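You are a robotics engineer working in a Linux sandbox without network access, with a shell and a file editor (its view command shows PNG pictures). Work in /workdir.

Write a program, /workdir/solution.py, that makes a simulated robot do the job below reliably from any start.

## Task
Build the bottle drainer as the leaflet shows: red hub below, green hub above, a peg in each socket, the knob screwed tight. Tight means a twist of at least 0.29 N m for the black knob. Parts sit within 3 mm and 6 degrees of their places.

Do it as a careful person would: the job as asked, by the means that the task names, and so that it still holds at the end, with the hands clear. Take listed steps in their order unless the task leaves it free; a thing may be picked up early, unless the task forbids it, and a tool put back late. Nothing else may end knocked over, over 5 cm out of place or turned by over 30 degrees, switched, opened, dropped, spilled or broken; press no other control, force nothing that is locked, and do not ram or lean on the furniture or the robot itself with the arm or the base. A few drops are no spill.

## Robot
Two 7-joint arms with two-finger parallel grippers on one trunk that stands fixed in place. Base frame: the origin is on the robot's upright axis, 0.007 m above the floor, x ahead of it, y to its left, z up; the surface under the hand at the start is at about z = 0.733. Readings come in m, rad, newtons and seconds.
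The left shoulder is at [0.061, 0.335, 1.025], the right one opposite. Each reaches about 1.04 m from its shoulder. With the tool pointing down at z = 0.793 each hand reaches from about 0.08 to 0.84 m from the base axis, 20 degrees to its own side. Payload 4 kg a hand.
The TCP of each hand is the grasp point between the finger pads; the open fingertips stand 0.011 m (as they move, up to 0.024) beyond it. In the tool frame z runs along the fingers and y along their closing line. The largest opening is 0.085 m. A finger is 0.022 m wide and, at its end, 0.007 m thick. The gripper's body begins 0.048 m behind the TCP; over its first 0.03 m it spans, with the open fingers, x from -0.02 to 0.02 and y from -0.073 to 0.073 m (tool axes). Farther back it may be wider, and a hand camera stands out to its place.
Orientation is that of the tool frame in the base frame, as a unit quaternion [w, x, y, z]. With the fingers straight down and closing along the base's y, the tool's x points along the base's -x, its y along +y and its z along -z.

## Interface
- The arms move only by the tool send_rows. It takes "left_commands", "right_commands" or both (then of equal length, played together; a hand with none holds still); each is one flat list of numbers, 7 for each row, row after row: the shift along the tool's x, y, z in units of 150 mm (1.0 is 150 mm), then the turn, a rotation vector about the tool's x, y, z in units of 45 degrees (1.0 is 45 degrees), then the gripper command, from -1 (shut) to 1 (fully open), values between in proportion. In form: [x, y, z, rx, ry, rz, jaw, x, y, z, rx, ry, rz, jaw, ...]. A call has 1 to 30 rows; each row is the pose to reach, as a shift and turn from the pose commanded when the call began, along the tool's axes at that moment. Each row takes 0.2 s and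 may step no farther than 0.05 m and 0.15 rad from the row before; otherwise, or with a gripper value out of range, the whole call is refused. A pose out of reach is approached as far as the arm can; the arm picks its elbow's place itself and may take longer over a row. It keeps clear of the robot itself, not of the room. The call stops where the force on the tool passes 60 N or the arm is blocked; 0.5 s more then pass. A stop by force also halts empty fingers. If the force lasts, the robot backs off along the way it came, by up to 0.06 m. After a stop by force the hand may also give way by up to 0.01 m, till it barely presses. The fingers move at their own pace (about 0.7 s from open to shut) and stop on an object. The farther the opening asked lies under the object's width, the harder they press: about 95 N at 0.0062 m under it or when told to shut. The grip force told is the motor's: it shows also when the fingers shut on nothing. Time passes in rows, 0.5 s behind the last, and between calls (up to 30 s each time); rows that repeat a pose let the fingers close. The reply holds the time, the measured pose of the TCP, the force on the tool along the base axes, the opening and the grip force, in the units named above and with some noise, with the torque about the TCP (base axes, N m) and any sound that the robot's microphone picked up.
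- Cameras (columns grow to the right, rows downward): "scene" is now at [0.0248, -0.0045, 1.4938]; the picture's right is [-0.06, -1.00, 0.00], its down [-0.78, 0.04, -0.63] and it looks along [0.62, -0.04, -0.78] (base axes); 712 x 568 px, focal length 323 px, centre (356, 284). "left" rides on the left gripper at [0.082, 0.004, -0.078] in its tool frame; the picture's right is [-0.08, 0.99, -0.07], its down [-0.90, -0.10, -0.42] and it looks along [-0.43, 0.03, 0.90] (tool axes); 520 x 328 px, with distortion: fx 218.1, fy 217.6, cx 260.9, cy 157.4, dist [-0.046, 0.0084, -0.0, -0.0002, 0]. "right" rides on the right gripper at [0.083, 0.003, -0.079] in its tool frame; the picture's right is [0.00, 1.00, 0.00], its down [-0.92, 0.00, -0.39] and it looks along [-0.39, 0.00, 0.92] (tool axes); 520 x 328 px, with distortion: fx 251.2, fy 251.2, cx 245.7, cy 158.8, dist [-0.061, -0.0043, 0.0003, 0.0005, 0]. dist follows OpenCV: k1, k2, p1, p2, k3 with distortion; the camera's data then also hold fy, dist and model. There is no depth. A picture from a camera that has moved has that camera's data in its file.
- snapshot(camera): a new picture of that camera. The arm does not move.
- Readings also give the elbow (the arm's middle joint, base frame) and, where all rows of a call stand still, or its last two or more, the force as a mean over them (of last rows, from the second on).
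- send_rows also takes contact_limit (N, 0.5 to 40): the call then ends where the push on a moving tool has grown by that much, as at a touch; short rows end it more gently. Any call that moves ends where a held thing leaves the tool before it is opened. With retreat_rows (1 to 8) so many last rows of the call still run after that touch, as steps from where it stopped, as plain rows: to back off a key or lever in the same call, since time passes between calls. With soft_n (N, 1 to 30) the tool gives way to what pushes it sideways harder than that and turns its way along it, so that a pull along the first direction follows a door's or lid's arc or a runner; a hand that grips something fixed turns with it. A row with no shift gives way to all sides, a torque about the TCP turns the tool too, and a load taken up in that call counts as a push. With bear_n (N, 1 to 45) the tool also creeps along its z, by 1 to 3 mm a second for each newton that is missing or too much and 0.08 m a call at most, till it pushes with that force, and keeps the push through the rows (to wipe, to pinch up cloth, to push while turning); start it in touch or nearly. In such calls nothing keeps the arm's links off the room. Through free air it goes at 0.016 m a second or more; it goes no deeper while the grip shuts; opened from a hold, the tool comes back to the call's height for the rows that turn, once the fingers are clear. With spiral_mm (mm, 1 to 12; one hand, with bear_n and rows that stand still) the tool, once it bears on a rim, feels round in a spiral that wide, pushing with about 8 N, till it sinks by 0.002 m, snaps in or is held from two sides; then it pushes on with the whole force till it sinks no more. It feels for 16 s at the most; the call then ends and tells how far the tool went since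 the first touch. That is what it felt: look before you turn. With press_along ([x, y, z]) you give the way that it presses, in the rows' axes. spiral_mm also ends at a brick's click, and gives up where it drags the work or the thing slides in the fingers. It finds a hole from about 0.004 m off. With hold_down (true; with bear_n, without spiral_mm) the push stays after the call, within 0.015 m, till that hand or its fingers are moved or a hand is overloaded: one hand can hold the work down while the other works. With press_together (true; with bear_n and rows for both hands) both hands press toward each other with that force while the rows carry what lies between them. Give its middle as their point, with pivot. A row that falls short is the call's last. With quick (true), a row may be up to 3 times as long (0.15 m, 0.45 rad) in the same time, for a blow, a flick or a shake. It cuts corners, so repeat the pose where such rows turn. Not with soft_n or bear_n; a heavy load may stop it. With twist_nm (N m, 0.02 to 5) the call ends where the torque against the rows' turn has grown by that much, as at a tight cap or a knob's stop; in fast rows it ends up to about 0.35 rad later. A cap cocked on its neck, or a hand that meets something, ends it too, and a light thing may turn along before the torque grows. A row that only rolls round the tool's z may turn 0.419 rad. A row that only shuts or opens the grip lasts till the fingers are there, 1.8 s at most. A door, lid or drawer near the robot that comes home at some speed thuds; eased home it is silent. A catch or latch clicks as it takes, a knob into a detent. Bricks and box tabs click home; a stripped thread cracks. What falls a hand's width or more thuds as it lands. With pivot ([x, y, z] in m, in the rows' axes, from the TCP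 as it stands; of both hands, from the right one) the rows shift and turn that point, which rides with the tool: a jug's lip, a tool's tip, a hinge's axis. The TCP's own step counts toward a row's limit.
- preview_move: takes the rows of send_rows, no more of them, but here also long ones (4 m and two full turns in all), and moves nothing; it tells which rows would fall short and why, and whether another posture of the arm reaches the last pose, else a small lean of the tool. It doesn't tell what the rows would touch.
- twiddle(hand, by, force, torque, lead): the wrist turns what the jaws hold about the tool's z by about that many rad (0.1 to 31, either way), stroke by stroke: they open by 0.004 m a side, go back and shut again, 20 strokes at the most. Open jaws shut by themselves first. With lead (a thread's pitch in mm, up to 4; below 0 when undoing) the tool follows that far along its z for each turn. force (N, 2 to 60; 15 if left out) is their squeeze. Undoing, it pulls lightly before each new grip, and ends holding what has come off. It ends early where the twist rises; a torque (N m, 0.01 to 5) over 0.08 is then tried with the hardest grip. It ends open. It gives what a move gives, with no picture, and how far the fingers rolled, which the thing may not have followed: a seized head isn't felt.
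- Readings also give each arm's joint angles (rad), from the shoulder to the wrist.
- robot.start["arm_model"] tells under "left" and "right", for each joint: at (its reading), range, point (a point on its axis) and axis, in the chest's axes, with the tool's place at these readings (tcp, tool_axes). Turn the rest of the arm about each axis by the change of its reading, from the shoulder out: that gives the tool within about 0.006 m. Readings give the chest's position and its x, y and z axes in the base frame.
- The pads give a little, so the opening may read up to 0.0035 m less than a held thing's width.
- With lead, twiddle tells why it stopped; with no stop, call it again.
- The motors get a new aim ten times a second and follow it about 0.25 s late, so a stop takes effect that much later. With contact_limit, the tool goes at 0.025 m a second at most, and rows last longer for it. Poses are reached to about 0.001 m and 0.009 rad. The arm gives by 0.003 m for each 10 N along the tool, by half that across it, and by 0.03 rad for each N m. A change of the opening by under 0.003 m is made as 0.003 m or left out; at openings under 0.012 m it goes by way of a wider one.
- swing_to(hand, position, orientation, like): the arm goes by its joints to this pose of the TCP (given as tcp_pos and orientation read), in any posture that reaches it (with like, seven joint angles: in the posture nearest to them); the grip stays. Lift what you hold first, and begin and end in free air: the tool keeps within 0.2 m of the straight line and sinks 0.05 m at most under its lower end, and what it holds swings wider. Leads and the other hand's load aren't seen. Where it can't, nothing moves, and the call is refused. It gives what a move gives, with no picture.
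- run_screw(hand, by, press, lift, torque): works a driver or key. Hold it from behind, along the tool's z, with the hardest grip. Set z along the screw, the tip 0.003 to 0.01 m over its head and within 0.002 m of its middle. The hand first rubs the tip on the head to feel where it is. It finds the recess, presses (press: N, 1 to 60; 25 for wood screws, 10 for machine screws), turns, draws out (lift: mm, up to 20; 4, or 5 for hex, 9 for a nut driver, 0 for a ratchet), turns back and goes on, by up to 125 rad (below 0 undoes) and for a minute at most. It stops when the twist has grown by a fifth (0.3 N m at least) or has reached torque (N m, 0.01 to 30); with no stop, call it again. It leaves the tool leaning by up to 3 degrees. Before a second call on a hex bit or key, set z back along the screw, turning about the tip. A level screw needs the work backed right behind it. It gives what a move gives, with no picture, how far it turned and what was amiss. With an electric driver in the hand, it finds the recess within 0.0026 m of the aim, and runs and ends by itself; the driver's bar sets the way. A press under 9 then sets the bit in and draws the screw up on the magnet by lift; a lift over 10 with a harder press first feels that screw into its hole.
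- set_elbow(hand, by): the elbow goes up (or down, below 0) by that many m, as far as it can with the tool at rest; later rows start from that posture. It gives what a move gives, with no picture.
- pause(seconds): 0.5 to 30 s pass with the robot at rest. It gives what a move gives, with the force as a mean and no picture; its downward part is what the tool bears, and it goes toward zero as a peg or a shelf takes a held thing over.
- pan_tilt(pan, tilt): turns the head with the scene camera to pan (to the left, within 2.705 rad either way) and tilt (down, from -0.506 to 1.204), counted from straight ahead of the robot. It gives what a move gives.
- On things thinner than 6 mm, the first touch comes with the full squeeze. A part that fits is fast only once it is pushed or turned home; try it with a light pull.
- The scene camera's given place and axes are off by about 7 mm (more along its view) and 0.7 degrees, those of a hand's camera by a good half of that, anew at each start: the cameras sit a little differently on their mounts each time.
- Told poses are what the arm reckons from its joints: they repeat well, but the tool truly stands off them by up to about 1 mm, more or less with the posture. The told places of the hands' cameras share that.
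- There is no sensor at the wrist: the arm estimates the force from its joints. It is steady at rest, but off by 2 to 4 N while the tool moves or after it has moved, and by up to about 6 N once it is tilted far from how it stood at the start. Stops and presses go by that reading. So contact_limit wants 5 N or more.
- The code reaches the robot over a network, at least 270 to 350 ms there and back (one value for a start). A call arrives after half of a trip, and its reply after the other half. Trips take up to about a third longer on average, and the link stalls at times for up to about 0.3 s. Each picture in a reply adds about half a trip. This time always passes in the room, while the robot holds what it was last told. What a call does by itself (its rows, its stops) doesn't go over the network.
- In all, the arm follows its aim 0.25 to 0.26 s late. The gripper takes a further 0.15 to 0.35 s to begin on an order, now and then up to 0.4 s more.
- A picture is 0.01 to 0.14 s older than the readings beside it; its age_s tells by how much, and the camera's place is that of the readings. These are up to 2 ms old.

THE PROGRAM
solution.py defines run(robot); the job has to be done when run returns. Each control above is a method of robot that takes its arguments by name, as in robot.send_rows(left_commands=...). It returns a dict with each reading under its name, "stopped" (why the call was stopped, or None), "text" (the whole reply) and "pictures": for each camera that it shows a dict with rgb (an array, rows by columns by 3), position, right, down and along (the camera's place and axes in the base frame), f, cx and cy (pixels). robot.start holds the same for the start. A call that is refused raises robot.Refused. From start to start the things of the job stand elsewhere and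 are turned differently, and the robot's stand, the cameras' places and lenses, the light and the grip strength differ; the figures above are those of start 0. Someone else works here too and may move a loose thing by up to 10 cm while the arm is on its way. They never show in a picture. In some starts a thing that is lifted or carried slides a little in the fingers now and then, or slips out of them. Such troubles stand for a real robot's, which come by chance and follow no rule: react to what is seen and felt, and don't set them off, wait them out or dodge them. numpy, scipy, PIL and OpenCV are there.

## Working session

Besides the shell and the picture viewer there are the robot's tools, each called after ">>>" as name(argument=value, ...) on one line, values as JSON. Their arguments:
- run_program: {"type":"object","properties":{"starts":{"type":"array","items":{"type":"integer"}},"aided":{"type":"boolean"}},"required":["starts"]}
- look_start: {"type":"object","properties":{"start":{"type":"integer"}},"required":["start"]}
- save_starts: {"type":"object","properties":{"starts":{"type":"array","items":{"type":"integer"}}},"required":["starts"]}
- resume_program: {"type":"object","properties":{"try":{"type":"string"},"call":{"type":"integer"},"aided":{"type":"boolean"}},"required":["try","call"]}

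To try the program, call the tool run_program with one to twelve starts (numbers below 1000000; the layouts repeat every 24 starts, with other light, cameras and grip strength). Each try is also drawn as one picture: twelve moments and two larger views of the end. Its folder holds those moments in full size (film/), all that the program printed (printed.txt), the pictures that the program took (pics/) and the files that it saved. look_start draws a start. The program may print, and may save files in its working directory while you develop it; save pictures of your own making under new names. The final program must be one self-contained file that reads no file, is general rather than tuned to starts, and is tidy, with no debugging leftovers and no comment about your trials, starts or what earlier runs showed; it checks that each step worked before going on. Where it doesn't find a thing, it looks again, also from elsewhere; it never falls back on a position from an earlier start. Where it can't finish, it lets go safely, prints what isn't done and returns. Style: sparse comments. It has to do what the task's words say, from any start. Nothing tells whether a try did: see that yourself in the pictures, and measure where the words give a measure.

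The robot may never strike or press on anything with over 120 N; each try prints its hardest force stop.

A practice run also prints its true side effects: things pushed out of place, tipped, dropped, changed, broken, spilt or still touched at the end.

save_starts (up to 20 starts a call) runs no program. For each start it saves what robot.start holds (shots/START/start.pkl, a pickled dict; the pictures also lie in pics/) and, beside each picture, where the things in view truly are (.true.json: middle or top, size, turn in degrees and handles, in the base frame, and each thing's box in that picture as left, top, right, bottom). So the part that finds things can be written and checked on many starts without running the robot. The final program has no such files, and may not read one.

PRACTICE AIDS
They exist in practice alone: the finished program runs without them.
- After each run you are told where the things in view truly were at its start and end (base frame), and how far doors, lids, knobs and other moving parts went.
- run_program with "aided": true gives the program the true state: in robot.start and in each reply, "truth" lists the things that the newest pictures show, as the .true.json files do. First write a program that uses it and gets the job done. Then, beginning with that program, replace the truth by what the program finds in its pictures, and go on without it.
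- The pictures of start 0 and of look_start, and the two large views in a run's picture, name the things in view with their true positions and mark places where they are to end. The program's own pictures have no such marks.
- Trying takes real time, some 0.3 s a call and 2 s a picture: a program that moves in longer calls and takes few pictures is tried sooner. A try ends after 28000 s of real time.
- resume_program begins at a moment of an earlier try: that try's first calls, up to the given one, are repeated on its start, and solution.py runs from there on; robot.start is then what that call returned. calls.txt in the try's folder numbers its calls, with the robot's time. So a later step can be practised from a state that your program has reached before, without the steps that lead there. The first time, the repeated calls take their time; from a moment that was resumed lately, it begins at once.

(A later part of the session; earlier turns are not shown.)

View /workdir/view/a.png

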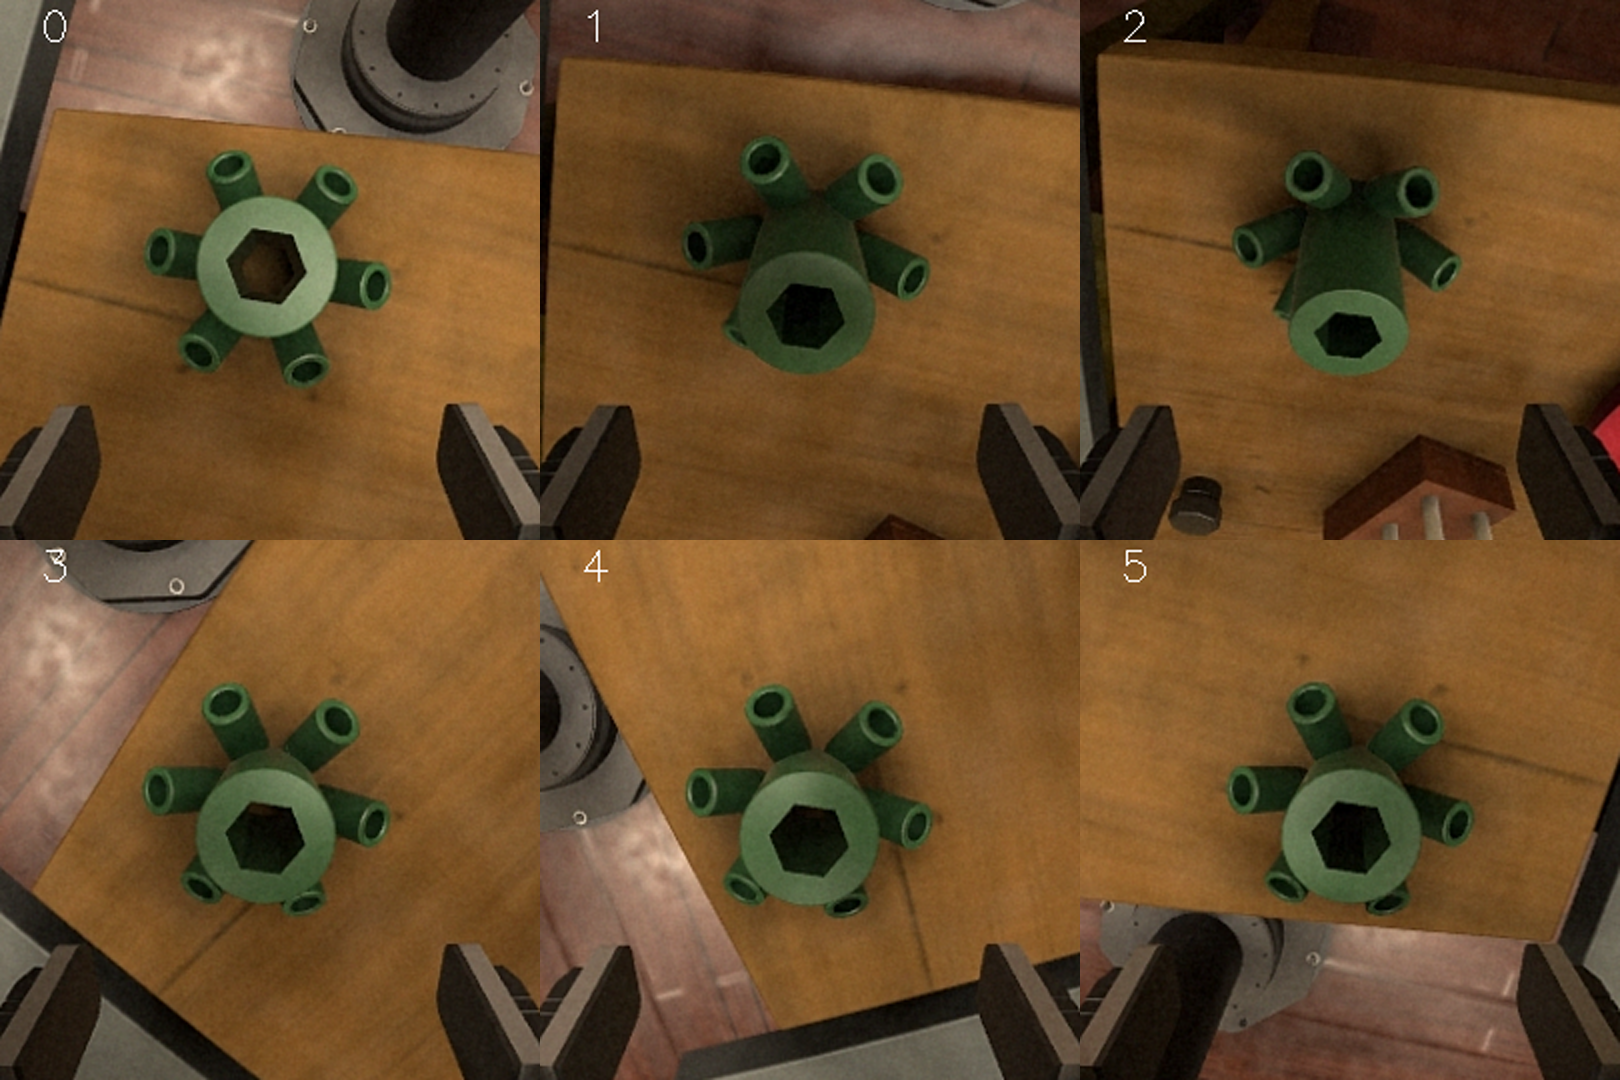

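View /workdir/view/b.png

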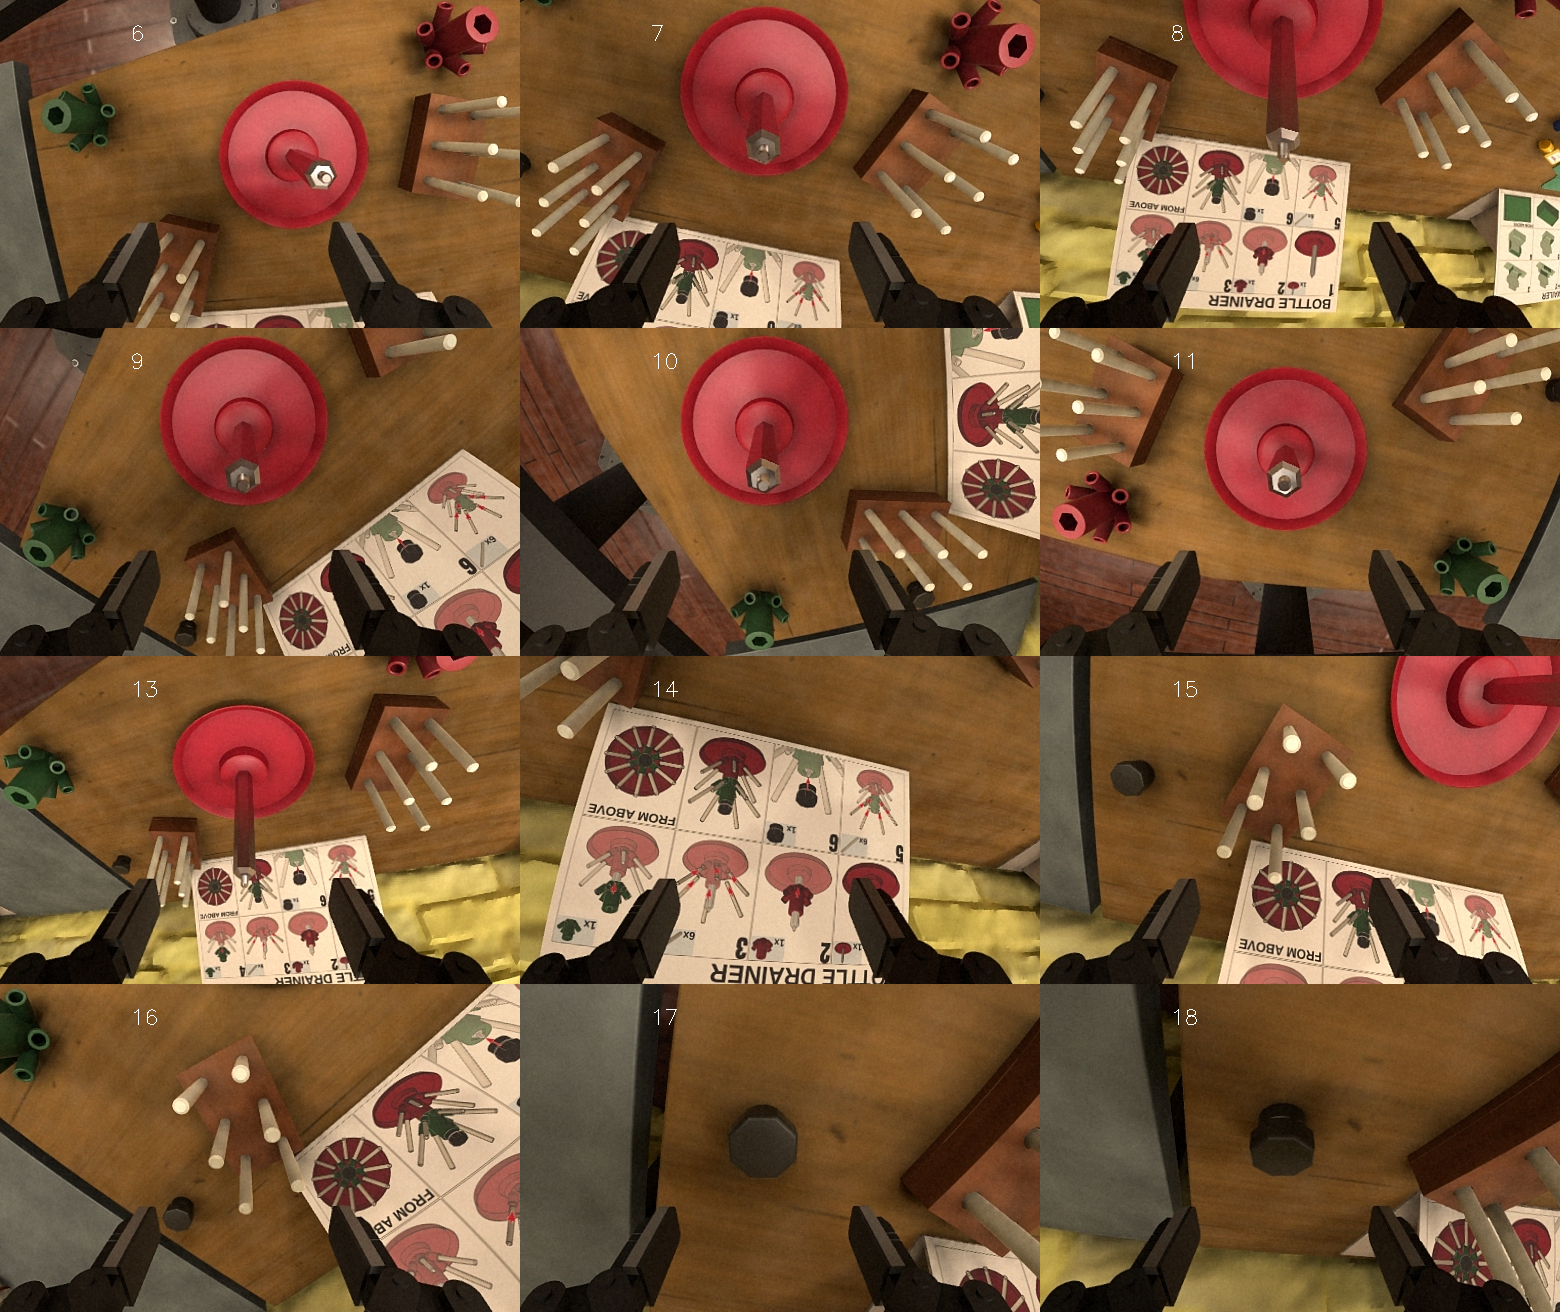

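```bash
mkdir -p /workdir/src /workdir/dev; cd /workdir; cat > dev/geo.py <<'E'
import numpy as np, cv2, pickle
from scipy.spatial.transform import Rotation as Rot
UP=np.array([0,0,1.])
def unit(v):
    v=np.asarray(v,float); return v/np.maximum(np.linalg.norm(v,axis=-1,keepdims=True),1e-12)
def rot(w): return cv2.Rodrigues(np.asarray(w,float))[0]
class View:
    def __init__(s,p):
        s.rgb=p['rgb']; s.p0=np.array(p['position']); R=np.column_stack([p['right'],p['down'],p['along']]); u,_,v=np.linalg.svd(R); s.R0=u@v
        s.f=np.array([p['f'],p.get('fy',p['f'])]); s.c=np.array([p['cx'],p['cy']]); s.d=np.array(p.get('dist',np.zeros(5)))
        s.img=cv2.GaussianBlur(s.rgb.astype(np.float32),(0,0),.6); s.set(np.zeros(7))
    def set(s,m):
        s.p=s.p0+s.R0@m[:3]; s.R=s.R0@rot(m[3:6]); s.k=1+m[6]
    def project(s,P):
        q=(P-s.p)@s.R; x=q[...,0]/q[...,2]; y=q[...,1]/q[...,2]; r=x*x+y*y; k1,k2,p1,p2,k3=s.d
        g=1+r*(k1+r*(k2+r*k3))
        return np.stack([x*g+2*p1*x*y+p2*(r+2*x*x),y*g+p1*(r+2*y*y)+2*p2*x*y],-1)*s.f*s.k+s.c
def basis(a):
    u=unit(np.cross(a,[1,0,0] if abs(a[2])>.99 else UP)); return u,np.cross(a,u)
def circle(c,a,r,n):
    u,v=basis(a); t=np.arange(n)*2*np.pi/n; e=np.outer(np.cos(t),u)+np.outer(np.sin(t),v)
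    return c+r*e,np.cross(a,e)
def line(a,b,n):
    t=(np.arange(n)+1)/(n+1); return a+np.outer(t,b-a),np.tile(unit(b-a),(n,1))
def poly(c,r,k,yaw,n):
    V=[c+r*np.array([np.cos(yaw+i*2*np.pi/k),np.sin(yaw+i*2*np.pi/k),0]) for i in range(k+1)]
    return [line(V[i],V[i+1],n) for i in range(k)]
def sides(a,b,r,eye,n):
    ax=unit(b-a); d=eye-a; d=d-ax*(d@ax); L=np.linalg.norm(d); d/=L; c=min(r/L,1); w=np.cross(ax,d)
    return [line(a+o,b+o,n) for o in (r*(c*d+np.sqrt(1-c*c)*w),r*(c*d-np.sqrt(1-c*c)*w))]
def hidden(P,eye,cyl,m=.0004):
    h=np.zeros(len(P),bool)
    for a,b,r in cyl:
        L=np.linalg.norm(b-a); ax=(b-a)/L; o=P-a; d=eye-P; oz=o@ax; dz=d@ax+1e-12; o=o-np.outer(oz,ax); d=d-np.outer(dz,ax)
        A=(d*d).sum(1)+1e-15; B=(o*d).sum(1); C=(o*o).sum(1)-(r-m)**2; D=B*B-A*C; s=np.sqrt(np.maximum(D,0))
        t0=(m-oz)/dz; t1=(L-m-oz)/dz
        lo=np.maximum(np.maximum((-B-s)/A,np.minimum(t0,t1)),0); hi=np.minimum(np.minimum((-B+s)/A,np.maximum(t0,t1)),1)
        h|=(D>0)&(hi>lo)
    return h
def search(v,uv,n,L):
    t=np.arange(-L-1,L+1.01,.25); tg=n[:,::-1]*[1,-1]; pr=0
    for o in(-1,0,1):
        q=(uv+o*tg)[:,None]+t[None,:,None]*n[:,None]
        pr=pr+cv2.remap(v.img,q[...,0].astype(np.float32),q[...,1].astype(np.float32),cv2.INTER_CUBIC)/3
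    g=np.linalg.norm(pr[:,4:]-pr[:,:-4],axis=2); t=t[2:-2]
    pk=(g[:,1:-1]>=g[:,2:])&(g[:,1:-1]>g[:,:-2]); sc=pk*g[:,1:-1]*np.exp(-(t[1:-1]/L)**2)
    i=sc.argmax(1)+1; k=np.arange(len(uv)); a,b,c=g[k,i-1],g[k,i],g[k,i+1]
    return t[i]+.125*(a-c)/np.minimum(a-2*b+c,-1e-6),b*(sc.max(1)>0)
def fit(views,model,P,free,prior={},Ls=(8,6,4,3,2,1.5,1.5,1.5)):
    P=dict(P); P0=dict(P)
    def pts(v,P):
        v.set(np.array([P['m%d'%i] for i in range(7)])); E,C=model(P,v)
        return np.vstack([e[0] for e in E]),np.vstack([e[1] for e in E]),C
    for L in Ls:
        JJ=[];rr=[];ww=[]
        for v in views:
            X,T,C=pts(v,P); uv=v.project(X); n=unit(v.project(X+1e-4*T)-uv)[:,::-1]*[1,-1]
            q=(X-v.p)@v.R
            ok=~hidden(X,v.p,C)&(uv>4).all(1)&(uv[:,0]<515)&(uv[:,1]<324)&((uv[:,1]<218)|(abs(uv[:,0]-245)<75))&(q[:,2]>.6*np.linalg.norm(q,axis=1))
            if not ok.any(): v.dbg=None; continue
            off,g=search(v,uv[ok],n[ok],L); J=[]
            for k in free:
                Q=dict(P); Q[k]+=1e-5; J.append(((v.project(pts(v,Q)[0][ok])-uv[ok])*n[ok]).sum(1)/1e-5)
            JJ.append(np.array(J).T); rr.append(off); ww.append(np.clip((g-3)/8,0,1)); v.dbg=(uv[ok],off,ww[-1])
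        J=np.vstack(JJ); r=np.concatenate(rr); w0=np.concatenate(ww); dx=np.zeros(len(free))
        pw=np.array([1/prior.get(k,1)**2 for k in free]); pe=np.array([P0[k]-P[k] for k in free])
        for _ in range(8):
            w=w0/(1+((r-J@dx)/(L/4))**2)**2*4; H=J.T@(J*w[:,None])+np.diag(pw); dx=np.linalg.solve(H,J.T@(w*r)+pw*pe)
        for k,d in zip(free,dx): P[k]+=d
    sd=np.sqrt(np.diag(np.linalg.inv(H)))
    print('med res',np.median(abs(r[w0>.5])),len(r)); print(', '.join('%s=%.5f(%.0f)'%(k,P[k],s*1e5) for k,s in zip(free,sd)))
    return P
def draw(views,out,s=4,half=65,cols=3,centre=None):
    T=[]
    for v in views:
        im=cv2.resize(v.rgb[...,::-1],None,fx=s,fy=s,interpolation=cv2.INTER_CUBIC); im=(255*(im/255.)**.7).astype(np.uint8)
        for p,o,w in zip(*v.dbg): cv2.circle(im,tuple(np.round((p+.5)*s-.5).astype(int)),1,(255,255,0) if abs(o)<.5 and w>.3 else (255,0,255),-1)
        c=(np.mean(v.dbg[0],0) if centre is None else v.project(np.array(centre)))*s
        T.append(cv2.getRectSubPix(im,(2*half*s,2*half*s),(float(round(c[0]))+.5,float(round(c[1]))+.5)))
    while len(T)%cols: T.append(T[0]*0)
    cv2.imwrite(out,np.vstack([np.hstack(T[i:i+cols]) for i in range(0,len(T),cols)]))
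def hub(P,v,c,yaw,hexoff):
    top=c+UP*P['H']; E=[circle(top,UP,P['R'],48),circle(c,UP,P['R'],24)]+poly(top,P['Rb'],6,yaw+hexoff,5)+sides(c,top,P['R'],v.p,10); C=[(c,top,P['R'])]
    for i in range(6):
        e=np.array([np.cos(yaw+i*np.pi/3),np.sin(yaw+i*np.pi/3),0]); m=c+e*P['sr']+UP*P['sz']; a=e*np.sin(P['al'])+UP*np.cos(P['al'])
        E+=[circle(m,a,P['ro'],16),circle(m,a,P['ri'],12)]+sides(m-a*.045,m,P['ro'],v.p,10); C.append((m-a*.05,m,P['ro']))
    return E,C
E
cat > dev/g1.py <<'E'
from geo import *
L=pickle.load(open('../explore0.pkl','rb')); V=[View(r['pictures']['right']) for r in L[:-1]]
P=dict(x=.413,y=-.284,z=.733,yaw=np.radians(-129+30),H=.0863,R=.0215,Rb=.0128,sr=.048,sz=.042,al=.7,ro=.009,ri=.0063,**{'m%d'%i:0 for i in range(7)})
M=['m%d'%i for i in range(6)]; pr={**{m:.005 for m in M[:3]},**{m:.008 for m in M[3:]},'z':.0001,'H':.0001}
f=lambda P,v:hub(P,v,np.array([P['x'],P['y'],P['z']]),P['yaw'],0)
P=fit(V[:6],f,P,M+['sr','sz'],pr)
P=fit(V[:6],f,P,M+'x y yaw R Rb sr sz al ro ri'.split(),pr,Ls=(3,2,2,1.5,1.5,1.5))
pickle.dump(P,open('P.pkl','wb'))
draw(V[:6],'../view/a.png')
E
cd dev; python3 g1.py
```

```text
med res 0.6296941563487053 1908
m0=-0.00169(18), m1=0.00542(21), m2=0.00193(21), m3=0.00884(115), m4=0.00244(97), m5=-0.00101(77), sr=0.04421(6), sz=0.03881(17)
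med res 0.20621982030570507 1919
m0=-0.00277(18), m1=0.00263(18), m2=-0.00622(56), m3=-0.00410(91), m4=0.00573(91), m5=-0.00117(287), x=0.41211(2), y=-0.28462(2), yaw=-1.73104(299), R=0.02275(8), Rb=0.01327(6), sr=0.04610(13), sz=0.03882(15), al=0.68717(423), ro=0.01014(4), ri=0.00631(4)
```

View /workdir/view/a.png

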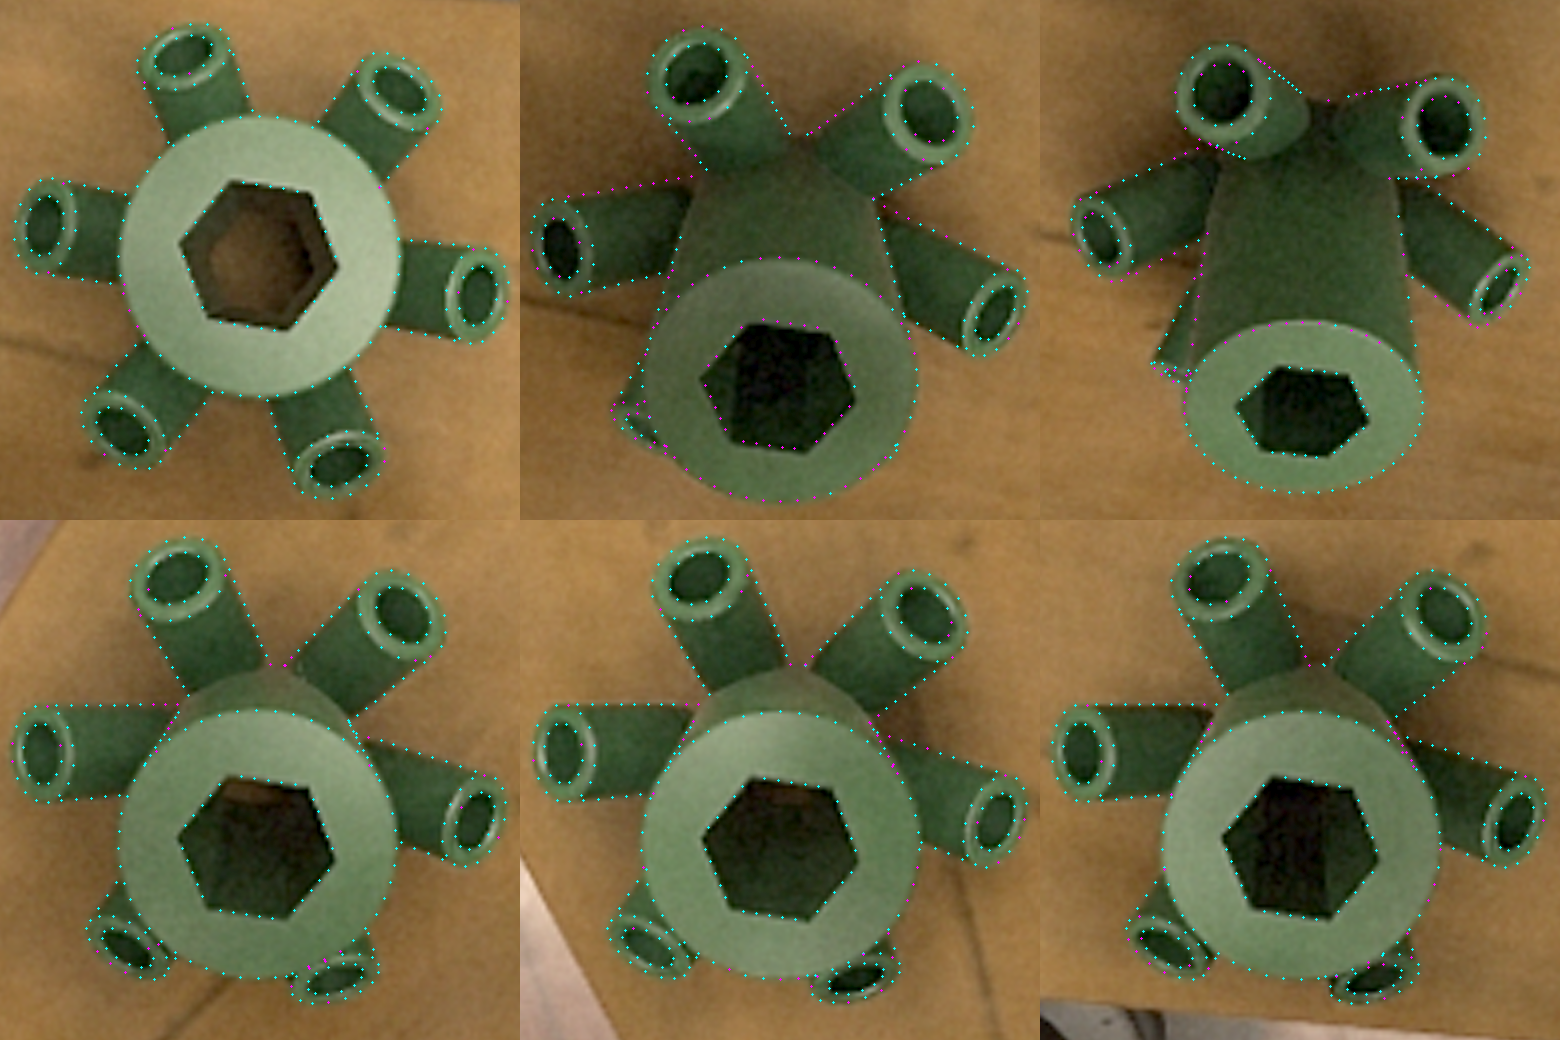

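```bash
cd /workdir; python3 - <<'E'
import pickle,cv2,numpy as np
L=pickle.load(open('explore0.pkl','rb'))
ims=[r['pictures']['right']['rgb'][...,::-1].copy() for r in L[:-1]]
def c(i,x,y,h): 
    im=cv2.resize(cv2.getRectSubPix(ims[i],(2*h,2*h),(x+.5,y+.5)),(380,380),interpolation=cv2.INTER_CUBIC); return (255*(im/255.)**.65).astype(np.uint8)
g=[c(8,243,140,28),c(7,243,145,28),c(6,320,175,28),c(13,243,110,76),c(15,455,65,70),c(17,243,157,45),c(18,243,157,45),c(15,245,130,70)]
cv2.imwrite('view/a.png',np.vstack([np.hstack(g[:4]),np.hstack(g[4:])]))
E
```

```text
(no output)
```

View /workdir/view/a.png

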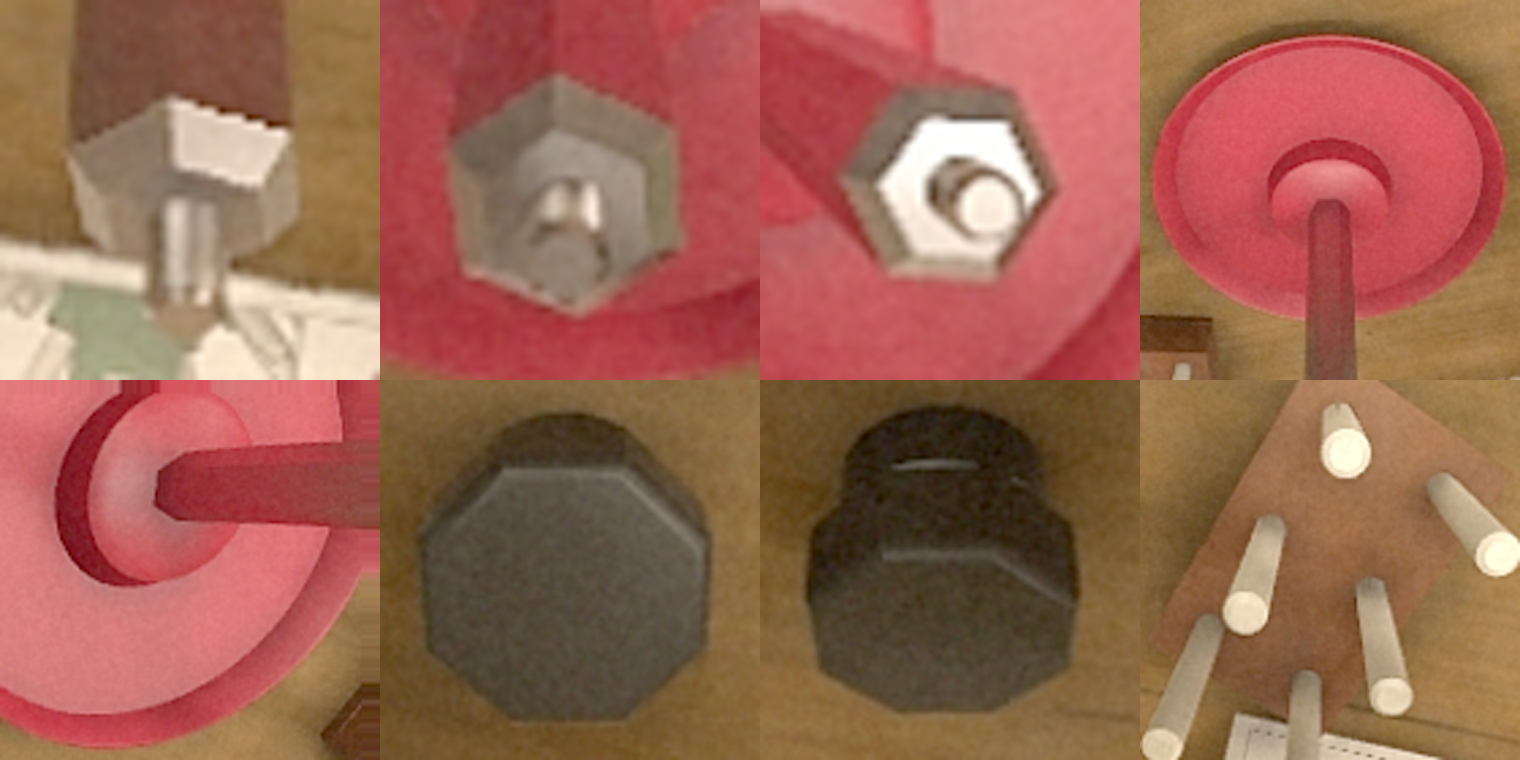

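```bash
cd /workdir/dev; cat > g2.py <<'E'
from geo import *
import geo
L=pickle.load(open('../explore0.pkl','rb')); V=[View(r['pictures']['right']) for r in L[:-1]]
P=pickle.load(open('P.pkl','rb'))
P.update(bx=.5845,by=-.0105,byaw=np.radians(-24+30),Rr=.107,Hr=.024,Rf=.095,zf=.006,Rc=.034,zc=.026,Rp=.0123,zp=.19,Rt=.008,zt=.198,rs=.0032,zs=.2142)
P.update(rx=.512,ry=.261,ryaw=np.radians(116),kx=.68,ky=-.413,kyaw=np.radians(158+22.5),kR=.0215,kH=.0346,kh=.017,kf=.017,kfh=.005)
P.update(b0x=.655,b0y=.2025,b0a=np.arctan2(-.051,.088),b1x=.6855,b1y=-.2332,b1a=np.arctan2(-.055,.085),du=.0507,dv=.0486,pr=.0061,pz=.135,bl=.072,bw=.045,bh=.04,hx=np.pi/6,m2=-.003)
def base(P,v):
    c=np.array([P['bx'],P['by'],P['z']]); y=P['byaw']
    E=[circle(c+UP*P['Hr'],UP,P['Rr'],60),circle(c+UP*P['zf'],UP,P['Rf'],50),circle(c+UP*P['zc'],UP,P['Rc'],30),circle(c+UP*P['zf'],UP,P['Rc'],30),circle(c+UP*P['zs'],UP,P['rs'],8)]
    E+=poly(c+UP*P['zp'],P['Rp'],6,y,4)+poly(c+UP*P['zt'],P['Rt'],6,y,3)+poly(c+UP*P['zc'],P['Rp'],6,y,2)+sides(c+UP*P['zt'],c+UP*P['zs'],P['rs'],v.p,3)
    for i in range(6):
        o=c+P['Rp']*np.array([np.cos(y+i*np.pi/3),np.sin(y+i*np.pi/3),0]); E.append(line(o+UP*P['zc'],o+UP*P['zp'],10))
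    return E,[(c,c+UP*P['zc'],P['Rc']),(c,c+UP*P['zp'],P['Rp']*.88),(c,c+UP*P['zt'],P['Rt']*.88),(c,c+UP*P['zs'],P['rs'])]
def knob(P,v):
    c=np.array([P['kx'],P['ky'],P['z']])
    E=poly(c+UP*P['kH'],P['kR'],8,P['kyaw'],4)+poly(c+UP*P['kh'],P['kR'],8,P['kyaw'],4)+[circle(c,UP,P['kf'],30),circle(c+UP*P['kfh'],UP,P['kf'],30)]
    return E,[(c+UP*P['kh'],c+UP*P['kH'],P['kR']*.93),(c,c+UP*P['kfh'],P['kf']),(c,c+UP*P['kH'],.012)]
def block(P,v,k):
    c=np.array([P['b%dx'%k],P['b%dy'%k],P['z']]); a=P['b%da'%k]; u=np.array([np.cos(a),np.sin(a),0]); w=np.cross(UP,u); E=[];C=[]
    for i in(-1,0,1):
        for j in(-.5,.5):
            o=c+i*P['du']*u+j*P['dv']*w; E+=[circle(o+UP*P['pz'],UP,P['pr'],10)]+sides(o+UP*P['bh'],o+UP*P['pz'],P['pr'],v.p,6); C.append((o,o+UP*P['pz'],P['pr']))
    q=[c+UP*P['bh']+i*P['bl']*u+j*P['bw']*w for i,j in[(1,1),(1,-1),(-1,-1),(-1,1),(1,1)]]
    E+=[line(q[i],q[i+1],10) for i in range(4)]
    return E,C
G=lambda P,v:hub(P,v,np.array([P['x'],P['y'],P['z']]),P['yaw'],0)
Rd=lambda P,v:hub(P,v,np.array([P['rx'],P['ry'],P['z']]),P['ryaw'],P['hx'])
def join(*fs):
    def f(P,v):
        E=[];C=[]
        for g in fs: e,c=g(P,v); E+=e; C+=c
        return E,C
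    return f
B=join(lambda P,v:block(P,v,0),lambda P,v:block(P,v,1))
M=['m%d'%i for i in range(6)]; pr={**{m:.005 for m in M[:3]},**{m:.008 for m in M[3:]}}
P=fit(V[6:16],base,P,'bx by byaw Rr Hr Rf zf Rc zc Rp zp Rt zt rs'.split(),pr,Ls=(6,4,3,2,1.5))
P=fit(V[6:17],B,P,'b0x b0y b0a b1x b1y b1a bl bw bh'.split(),pr,Ls=(5,4,3,2))
P=fit(V[6:14],Rd,P,'rx ry ryaw hx'.split(),pr,Ls=(4,3,2))
P=fit(V[:17],join(G,Rd,base,B),P,M+'m6 z x y yaw rx ry ryaw bx by byaw b0x b0y b0a b1x b1y b1a du dv pr pz bl bw bh H R Rb sr sz al ro ri Rr Hr Rf zf Rc zc Rp zp Rt zt rs zs'.split(),pr,Ls=(3,2,2,1.5))
P=fit([V[2]]+V[15:],knob,P,'kx ky kyaw kR kH kh kf kfh'.split(),pr,Ls=(4,3,2,2,1.5))
pickle.dump(P,open('P2.pkl','wb'))
E
time python3 g2.py
```

```text
med res 0.33271100372076035 1954
bx=0.58494(3), by=-0.01063(3), byaw=0.09359(571), Rr=0.10641(7), Hr=0.02926(19), Rf=0.09392(11), zf=0.01757(38), Rc=0.03515(7), zc=0.03256(39), Rp=0.01266(4), zp=0.19608(15), Rt=0.00878(6), zt=0.20088(17), rs=0.00348(6)
med res 0.4884361643344164 2044
b0x=0.65154(6), b0y=0.19732(6), b0a=-0.52756(131), b1x=0.68400(4), b1y=-0.22953(6), b1a=-0.57522(94), bl=0.06981(9), bw=0.04386(9), bh=0.04192(13)
med res 0.903034470975399 975
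rx=0.51205(6), ry=0.25739(8), ryaw=2.05327(201), hx=0.28933(5295)
med res 0.20293006673455238 8676
m0=-0.00233(3), m1=0.00323(4), m2=-0.00707(17), m3=-0.00041(14), m4=0.00340(10), m5=0.00400(11), m6=0.00025(50), z=0.73328(43), x=0.41207(2), y=-0.28465(2), yaw=-1.73641(50), rx=0.51237(5), ry=0.25963(7), ryaw=2.01786(127), bx=0.58514(3), by=-0.01031(2), byaw=0.09623(491), b0x=0.65488(5), b0y=0.20131(7), b0a=-0.52712(102), b1x=0.68496(4), b1y=-0.23393(4), b1a=-0.57490(60), du=0.05066(3), dv=0.04867(5), pr=0.00608(2), pz=0.13282(43), bl=0.07078(6), bw=0.04427(7), bh=0.03753(43), H=0.08582(43), R=0.02287(3), Rb=0.01333(4), sr=0.04646(2), sz=0.03749(42), al=0.69205(265), ro=0.01019(2), ri=0.00642(3), Rr=0.10939(4), Hr=0.02350(44), Rf=0.09714(5), zf=0.00960(45), Rc=0.03639(5), zc=0.02591(47), Rp=0.01289(3), zp=0.19649(44), Rt=0.00889(5), zt=0.20155(44), rs=0.00402(5), zs=0.21238(47)
med res 0.2757999822497368 338
kx=0.67974(9), ky=-0.41315(7), kyaw=3.06269(1827), kR=0.02088(8), kH=0.03260(17), kh=0.01559(32), kf=0.01687(8), kfh=-0.00002(22)
real	0m19.989s
user	0m20.563s
sys	0m0.072s
```

```bash
cd /workdir/dev; cat > k1.py <<'E'
from geo import *
np.set_printoptions(precision=4,suppress=True,linewidth=160)
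s=pickle.load(open('../shots/0/start.pkl','rb'))
for h in('left','right'):
    m=s['arm_model'][h]; R=np.eye(3); t=np.zeros(3); pts=[];ax=[]
    for p,a,q in zip(np.array(m['point']),np.array(m['axis']),m['at']):
        pts.append(R@p+t); ax.append(R@a); Q=rot(-unit(a)*q); t=t+R@(p-Q@p); R=R@Q
    print(np.hstack([pts,ax])); print(R@m['tcp']+t); print(R@np.array(m['tool_axes']).T)
for i in range(24):
    s=pickle.load(open(f'../shots/{i}/start.pkl','rb')); o=[]
    for h in('left','right'):
        p=s['pictures'][h]; q=s[h+'_orientation']; R=Rot.from_quat([*q[1:],q[0]]).as_matrix()
        o+=[np.round(s[h+'_tcp_pos'],2),round(s[h+'_joint angles'][6],1),p['f'],np.round((p['position']-s[h+'_tcp_pos'])@R*1e3),np.round(p['along']@R,2)[:2]]
    print(i,*o,s['pictures']['scene']['f'],s['pictures']['left']['rgb'].shape[:2])
E
python3 k1.py
```

```text
[[ 0.06    0.33   -0.1284  0.      0.     -1.    ]
 [ 0.0601  0.3353  0.      0.0001  1.      0.    ]
 [ 0.06    0.3417  0.2103  0.     -0.      1.    ]
 [ 0.06    0.3353  0.4207  0.      1.     -0.    ]
 [ 0.06    0.329   0.6291  0.0001 -0.      1.    ]
 [ 0.0601  0.3288  0.735   0.      1.     -0.    ]
 [ 0.06    0.3286  0.9024  0.0002  0.0001  1.    ]]
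[0.0601 0.3286 1.0445]
[[-1.     -0.      0.0002]
 [ 0.     -1.      0.0001]
 [ 0.0002  0.0001  1.    ]]
[[ 0.06   -0.33   -0.1284  0.      0.      1.    ]
 [ 0.06   -0.3354  0.     -0.0001  1.      0.    ]
 [ 0.06   -0.3417  0.2104  0.      0.     -1.    ]
 [ 0.06   -0.3353  0.4208 -0.      1.      0.    ]
 [ 0.0599 -0.329   0.6292  0.      0.0001 -1.    ]
 [ 0.06   -0.3288  0.7352 -0.      1.     -0.    ]
 [ 0.06   -0.3287  0.9026 -0.0001 -0.     -1.    ]]
[ 0.06   -0.3287  1.0447]
[[-1.      0.      0.0001]
 [-0.     -1.      0.    ]
 [ 0.0001  0.      1.    ]]
0 [0.44 0.15 1.09] 2.6 218.1 [ 82.   3. -77.] [-0.43  0.03] [ 0.49 -0.23  1.03] 2.6 251.2 [ 83.   4. -80.] [-0.39 -0.  ] 323.3 (328, 520)
1 [0.51 0.19 1.01] 2.5 241.0 [ 81.   4. -83.] [-0.38 -0.04] [ 0.52 -0.32  1.03] 2.5 217.5 [ 84.   3. -78.] [-0.43  0.06] 309.6 (328, 520)
2 [0.44 0.12 1.04] 2.4 249.1 [ 83.   1. -82.] [-0.39 -0.06] [ 0.46 -0.29  1.08] 2.5 258.1 [ 80.  -4. -78.] [-0.45 -0.04] 361.5 (328, 520)
3 [0.47 0.57 1.09] -2.4 254.8 [ 77.   6. -81.] [-0.39  0.07] [ 0.49 -0.39  1.01] -2.5 255.9 [ 83.   4. -83.] [-0.4  -0.02] 295.4 (328, 520)
4 [0.44 0.14 1.08] 2.5 267.4 [ 80.  -4. -78.] [-0.44 -0.02] [ 0.46 -0.28  1.08] 2.6 247.4 [ 77.  -2. -81.] [-0.44 -0.06] 271.6 (328, 520)
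5 [0.48 0.42 1.09] -2.8 204.5 [ 84.  -1. -81.] [-0.41 -0.05] [ 0.53 -0.12  1.  ] 2.5 255.3 [ 80.   0. -81.] [-0.38 -0.05] 302.6 (328, 520)
6 [0.5  0.52 1.02] -2.5 225.6 [ 81.  -5. -78.] [-0.48 -0.02] [ 0.51 -0.46  1.06] -2.5 215.6 [ 84.  -5. -83.] [-0.5  -0.02] 343.7 (328, 520)
7 [ 0.38 -0.03  1.05] 2.4 200.6 [ 78.  -2. -77.] [-0.42  0.02] [ 0.4  -0.45  1.11] -2.5 258.6 [ 75.   1. -81.] [-0.47  0.03] 349.9 (328, 520)
8 [0.5  0.52 1.11] -2.5 250.4 [ 76.   0. -78.] [-0.42  0.04] [ 0.43 -0.45  1.07] -2.5 246.6 [ 79.   0. -83.] [-0.51 -0.03] 289.7 (328, 520)
9 [0.46 0.06 1.1 ] 2.5 268.7 [ 83.  -5. -82.] [-0.35 -0.04] [ 0.46 -0.29  1.06] 2.5 248.8 [ 82.   7. -81.] [-0.35 -0.05] 308.7 (328, 520)
10 [0.49 0.23 1.03] 2.3 245.8 [ 77.   1. -79.] [-0.41 -0.02] [ 0.44 -0.13  1.11] 2.5 260.0 [ 85.  -3. -82.] [-0.37  0.01] 273.3 (328, 520)
11 [0.49 0.23 1.05] 2.5 256.8 [ 82.  -3. -80.] [-0.44  0.02] [ 0.5  -0.2   1.04] 2.4 255.0 [ 83.  -1. -79.] [-0.45  0.04] 311.4 (328, 520)
12 [0.48 0.4  1.06] -2.8 216.0 [ 83.   1. -82.] [-0.48  0.05] [ 0.37 -0.05  1.07] 2.4 233.8 [ 80.  -5. -84.] [-0.37  0.01] 301.7 (328, 520)
13 [0.51 0.18 1.02] 2.5 217.8 [ 86.   5. -84.] [-0.4   0.03] [ 0.52 -0.17  1.01] 2.5 264.5 [ 81.  -4. -82.] [-0.46 -0.06] 363.9 (328, 520)
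14 [0.45 0.6  1.03] -2.4 250.1 [ 80.   5. -81.] [-0.4   0.05] [ 0.47 -0.26  1.08] 2.7 245.8 [ 80.   3. -83.] [-0.49  0.  ] 285.2 (328, 520)
15 [0.43 0.16 1.11] 2.5 238.2 [ 79.  -5. -84.] [-0.41  0.04] [ 0.49 -0.23  1.  ] 2.4 223.1 [ 78.  -2. -83.] [-0.44 -0.06] 283.0 (328, 520)
16 [0.49 0.4  1.05] -2.8 244.9 [ 77.  -3. -82.] [-0.45  0.  ] [ 0.45 -0.09  1.08] 2.5 228.5 [ 86.   3. -83.] [-0.44  0.07] 369.0 (328, 520)
17 [0.46 0.29 1.1 ] 2.3 257.7 [ 84.  -1. -78.] [-0.42  0.04] [ 0.53 -0.12  1.02] 2.5 234.7 [ 80.   6. -79.] [-0.49  0.06] 266.5 (328, 520)
18 [0.42 0.19 1.07] 2.6 229.1 [ 81.  -1. -78.] [-0.45  0.03] [ 0.43 -0.17  1.11] 2.5 227.5 [ 81.  -4. -81.] [-0.39  0.03] 335.7 (328, 520)
19 [0.43 0.33 1.09] 2.4 225.3 [ 85.   2. -81.] [-0.35 -0.05] [ 0.45 -0.1   1.03] 2.4 234.7 [ 80.  -3. -82.] [-0.38 -0.04] 299.8 (328, 520)
20 [0.5  0.21 1.01] 2.6 257.6 [ 79.  -4. -80.] [-0.48 -0.05] [ 0.43 -0.17  1.09] 2.5 246.3 [ 76.   1. -81.] [-0.42 -0.07] 276.0 (328, 520)
21 [0.32 0.72 1.01] -2.2 239.3 [ 78.  -4. -84.] [-0.48  0.  ] [ 0.47 -0.57  1.07] -2.4 246.8 [ 83.   4. -84.] [-0.47  0.04] 288.4 (328, 520)
22 [0.45 0.6  1.06] -2.3 242.9 [ 80.  -1. -79.] [-0.35  0.  ] [ 0.44 -0.32  1.09] 2.6 233.4 [ 85.  -2. -82.] [-0.39  0.02] 316.5 (328, 520)
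23 [0.52 0.17 1.04] 2.5 225.6 [ 77.  -5. -79.] [-0.43 -0.03] [ 0.45 -0.3   1.09] 2.6 223.5 [ 77.  -5. -82.] [-0.49 -0.01] 319.9 (328, 520)
```

>>> save_starts(starts=[24,25,26,27,28,29,30,31,32,33,34,35,43,49,67,73,1001,5003])

```text
shots/24: start.pkl, pics/000_scene.true.json, pics/000_right.true.json, pics/000_left.true.json
shots/25: start.pkl, pics/000_scene.true.json, pics/000_right.true.json, pics/000_left.true.json
shots/26: start.pkl, pics/000_scene.true.json, pics/000_right.true.json, pics/000_left.true.json
shots/27: start.pkl, pics/000_scene.true.json, pics/000_right.true.json, pics/000_left.true.json
shots/28: start.pkl, pics/000_scene.true.json, pics/000_right.true.json, pics/000_left.true.json
shots/29: start.pkl, pics/000_scene.true.json, pics/000_right.true.json, pics/000_left.true.json
shots/30: start.pkl, pics/000_scene.true.json, pics/000_right.true.json, pics/000_left.true.json
shots/31: start.pkl, pics/000_scene.true.json, pics/000_right.true.json, pics/000_left.true.json
shots/32: start.pkl, pics/000_scene.true.json, pics/000_right.true.json, pics/000_left.true.json
shots/33: start.pkl, pics/000_scene.true.json, pics/000_right.true.json, pics/000_left.true.json
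shots/34: start.pkl, pics/000_scene.true.json, pics/000_right.true.json, pics/000_left.true.json
shots/35: start.pkl, pics/000_scene.true.json, pics/000_right.true.json, pics/000_left.true.json
shots/43: start.pkl, pics/000_scene.true.json, pics/000_right.true.json, pics/000_left.true.json
shots/49: start.pkl, pics/000_scene.true.json, pics/000_right.true.json, pics/000_left.true.json
shots/67: start.pkl, pics/000_scene.true.json, pics/000_right.true.json, pics/000_left.true.json
shots/73: start.pkl, pics/000_scene.true.json, pics/000_right.true.json, pics/000_left.true.json
shots/1001: start.pkl, pics/000_scene.true.json, pics/000_right.true.json, pics/000_left.true.json
shots/5003: start.pkl, pics/000_scene.true.json, pics/000_right.true.json, pics/000_left.true.json
```

```bash
cd /workdir; python3 - <<'E'
import json
for i in [0,24,1,25,49,73,19,43,67,10,34,11,35,5003]:
    t=json.load(open(f'/workdir/shots/{i}/pics/000_scene.true.json'))['things']
    print(i,[(x['name'][:5],x['centre'][:2],x['yaw'],x['tilt']) for x in t if 'peg' not in x['name']],t[1]['centre'],t[0]['size'][2])
E
```

```text
0 [('drain', [0.585, -0.01], -24.0, 0), ('red h', [0.512, 0.261], 116.0, 0), ('green', [0.413, -0.284], -129.0, 0), ('black', [0.68, -0.413], 158.0, 0)] [0.623, 0.249, 0.805] 0.214
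24 [('drain', [0.585, -0.01], -24.0, 0), ('red h', [0.512, 0.261], 116.0, 0), ('green', [0.413, -0.284], -129.0, 0), ('black', [0.68, -0.413], 158.0, 0)] [0.623, 0.249, 0.805] 0.214
1 [('drain', [0.681, -0.007], -45.0, 0), ('red h', [0.459, 0.239], -115.0, 0), ('green', [0.456, -0.083], 173.0, 0), ('black', [0.602, -0.343], -84.0, 0)] [0.566, 0.248, 0.804] 0.214
25 [('drain', [0.681, -0.007], -45.0, 0), ('red h', [0.459, 0.239], -115.0, 0), ('green', [0.456, -0.083], 173.0, 0), ('black', [0.602, -0.343], -84.0, 0)] [0.566, 0.249, 0.804] 0.214
49 [('drain', [0.681, -0.007], -45.0, 0), ('red h', [0.459, 0.239], -115.0, 0), ('green', [0.456, -0.083], 173.0, 0), ('black', [0.602, -0.343], -84.0, 0)] [0.566, 0.248, 0.804] 0.214
73 [('drain', [0.681, -0.007], -45.0, 0), ('red h', [0.459, 0.239], -115.0, 0), ('green', [0.456, -0.083], 173.0, 0), ('black', [0.602, -0.343], -84.0, 0)] [0.566, 0.249, 0.804] 0.214
19 [('drain', [0.558, 0.168], -150.0, 0), ('red h', [0.396, 0.484], -111.0, 0), ('green', [0.495, -0.053], -2.0, 0), ('black', [0.908, 0.034], 150.0, 0)] [0.559, 0.434, 0.806] 0.202
43 [('drain', [0.558, 0.168], -150.0, 0), ('red h', [0.396, 0.484], -111.0, 0), ('green', [0.495, -0.053], -2.0, 0), ('black', [0.908, 0.034], 150.0, 0)] [0.559, 0.434, 0.806] 0.202
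67 [('drain', [0.558, 0.168], -150.0, 0), ('red h', [0.396, 0.484], -111.0, 0), ('green', [0.495, -0.053], -2.0, 0), ('black', [0.908, 0.034], 150.0, 0)] [0.559, 0.434, 0.806] 0.202
10 [('drain', [0.66, 0.093], -19.0, 0), ('red h', [0.535, -0.278], 11.0, 0), ('green', [0.476, 0.117], 160.0, 0), ('black', [0.847, -0.209], 14.0, 0)] [0.613, 0.301, 0.811] 0.206
34 [('drain', [0.66, 0.093], -19.0, 0), ('red h', [0.535, -0.278], 11.0, 0), ('green', [0.476, 0.117], 160.0, 0), ('black', [0.847, -0.209], 14.0, 0)] [0.613, 0.301, 0.811] 0.206
11 [('drain', [0.666, -0.011], 0.0, 0), ('red h', [0.487, -0.135], -56.0, 0), ('green', [0.475, 0.264], 110.0, 0), ('black', [0.808, -0.222], 69.0, 0)] [0.599, 0.222, 0.814] 0.195
35 [('drain', [0.666, -0.011], 0.0, 0), ('red h', [0.487, -0.135], -56.0, 0), ('green', [0.475, 0.264], 110.0, 0), ('black', [0.808, -0.222], 69.0, 0)] [0.599, 0.222, 0.814] 0.195
5003 [('drain', [0.666, -0.011], 0.0, 0), ('red h', [0.487, -0.135], -56.0, 0), ('green', [0.475, 0.264], 110.0, 0), ('black', [0.808, -0.222], 69.0, 0)] [0.599, 0.222, 0.814] 0.195
```

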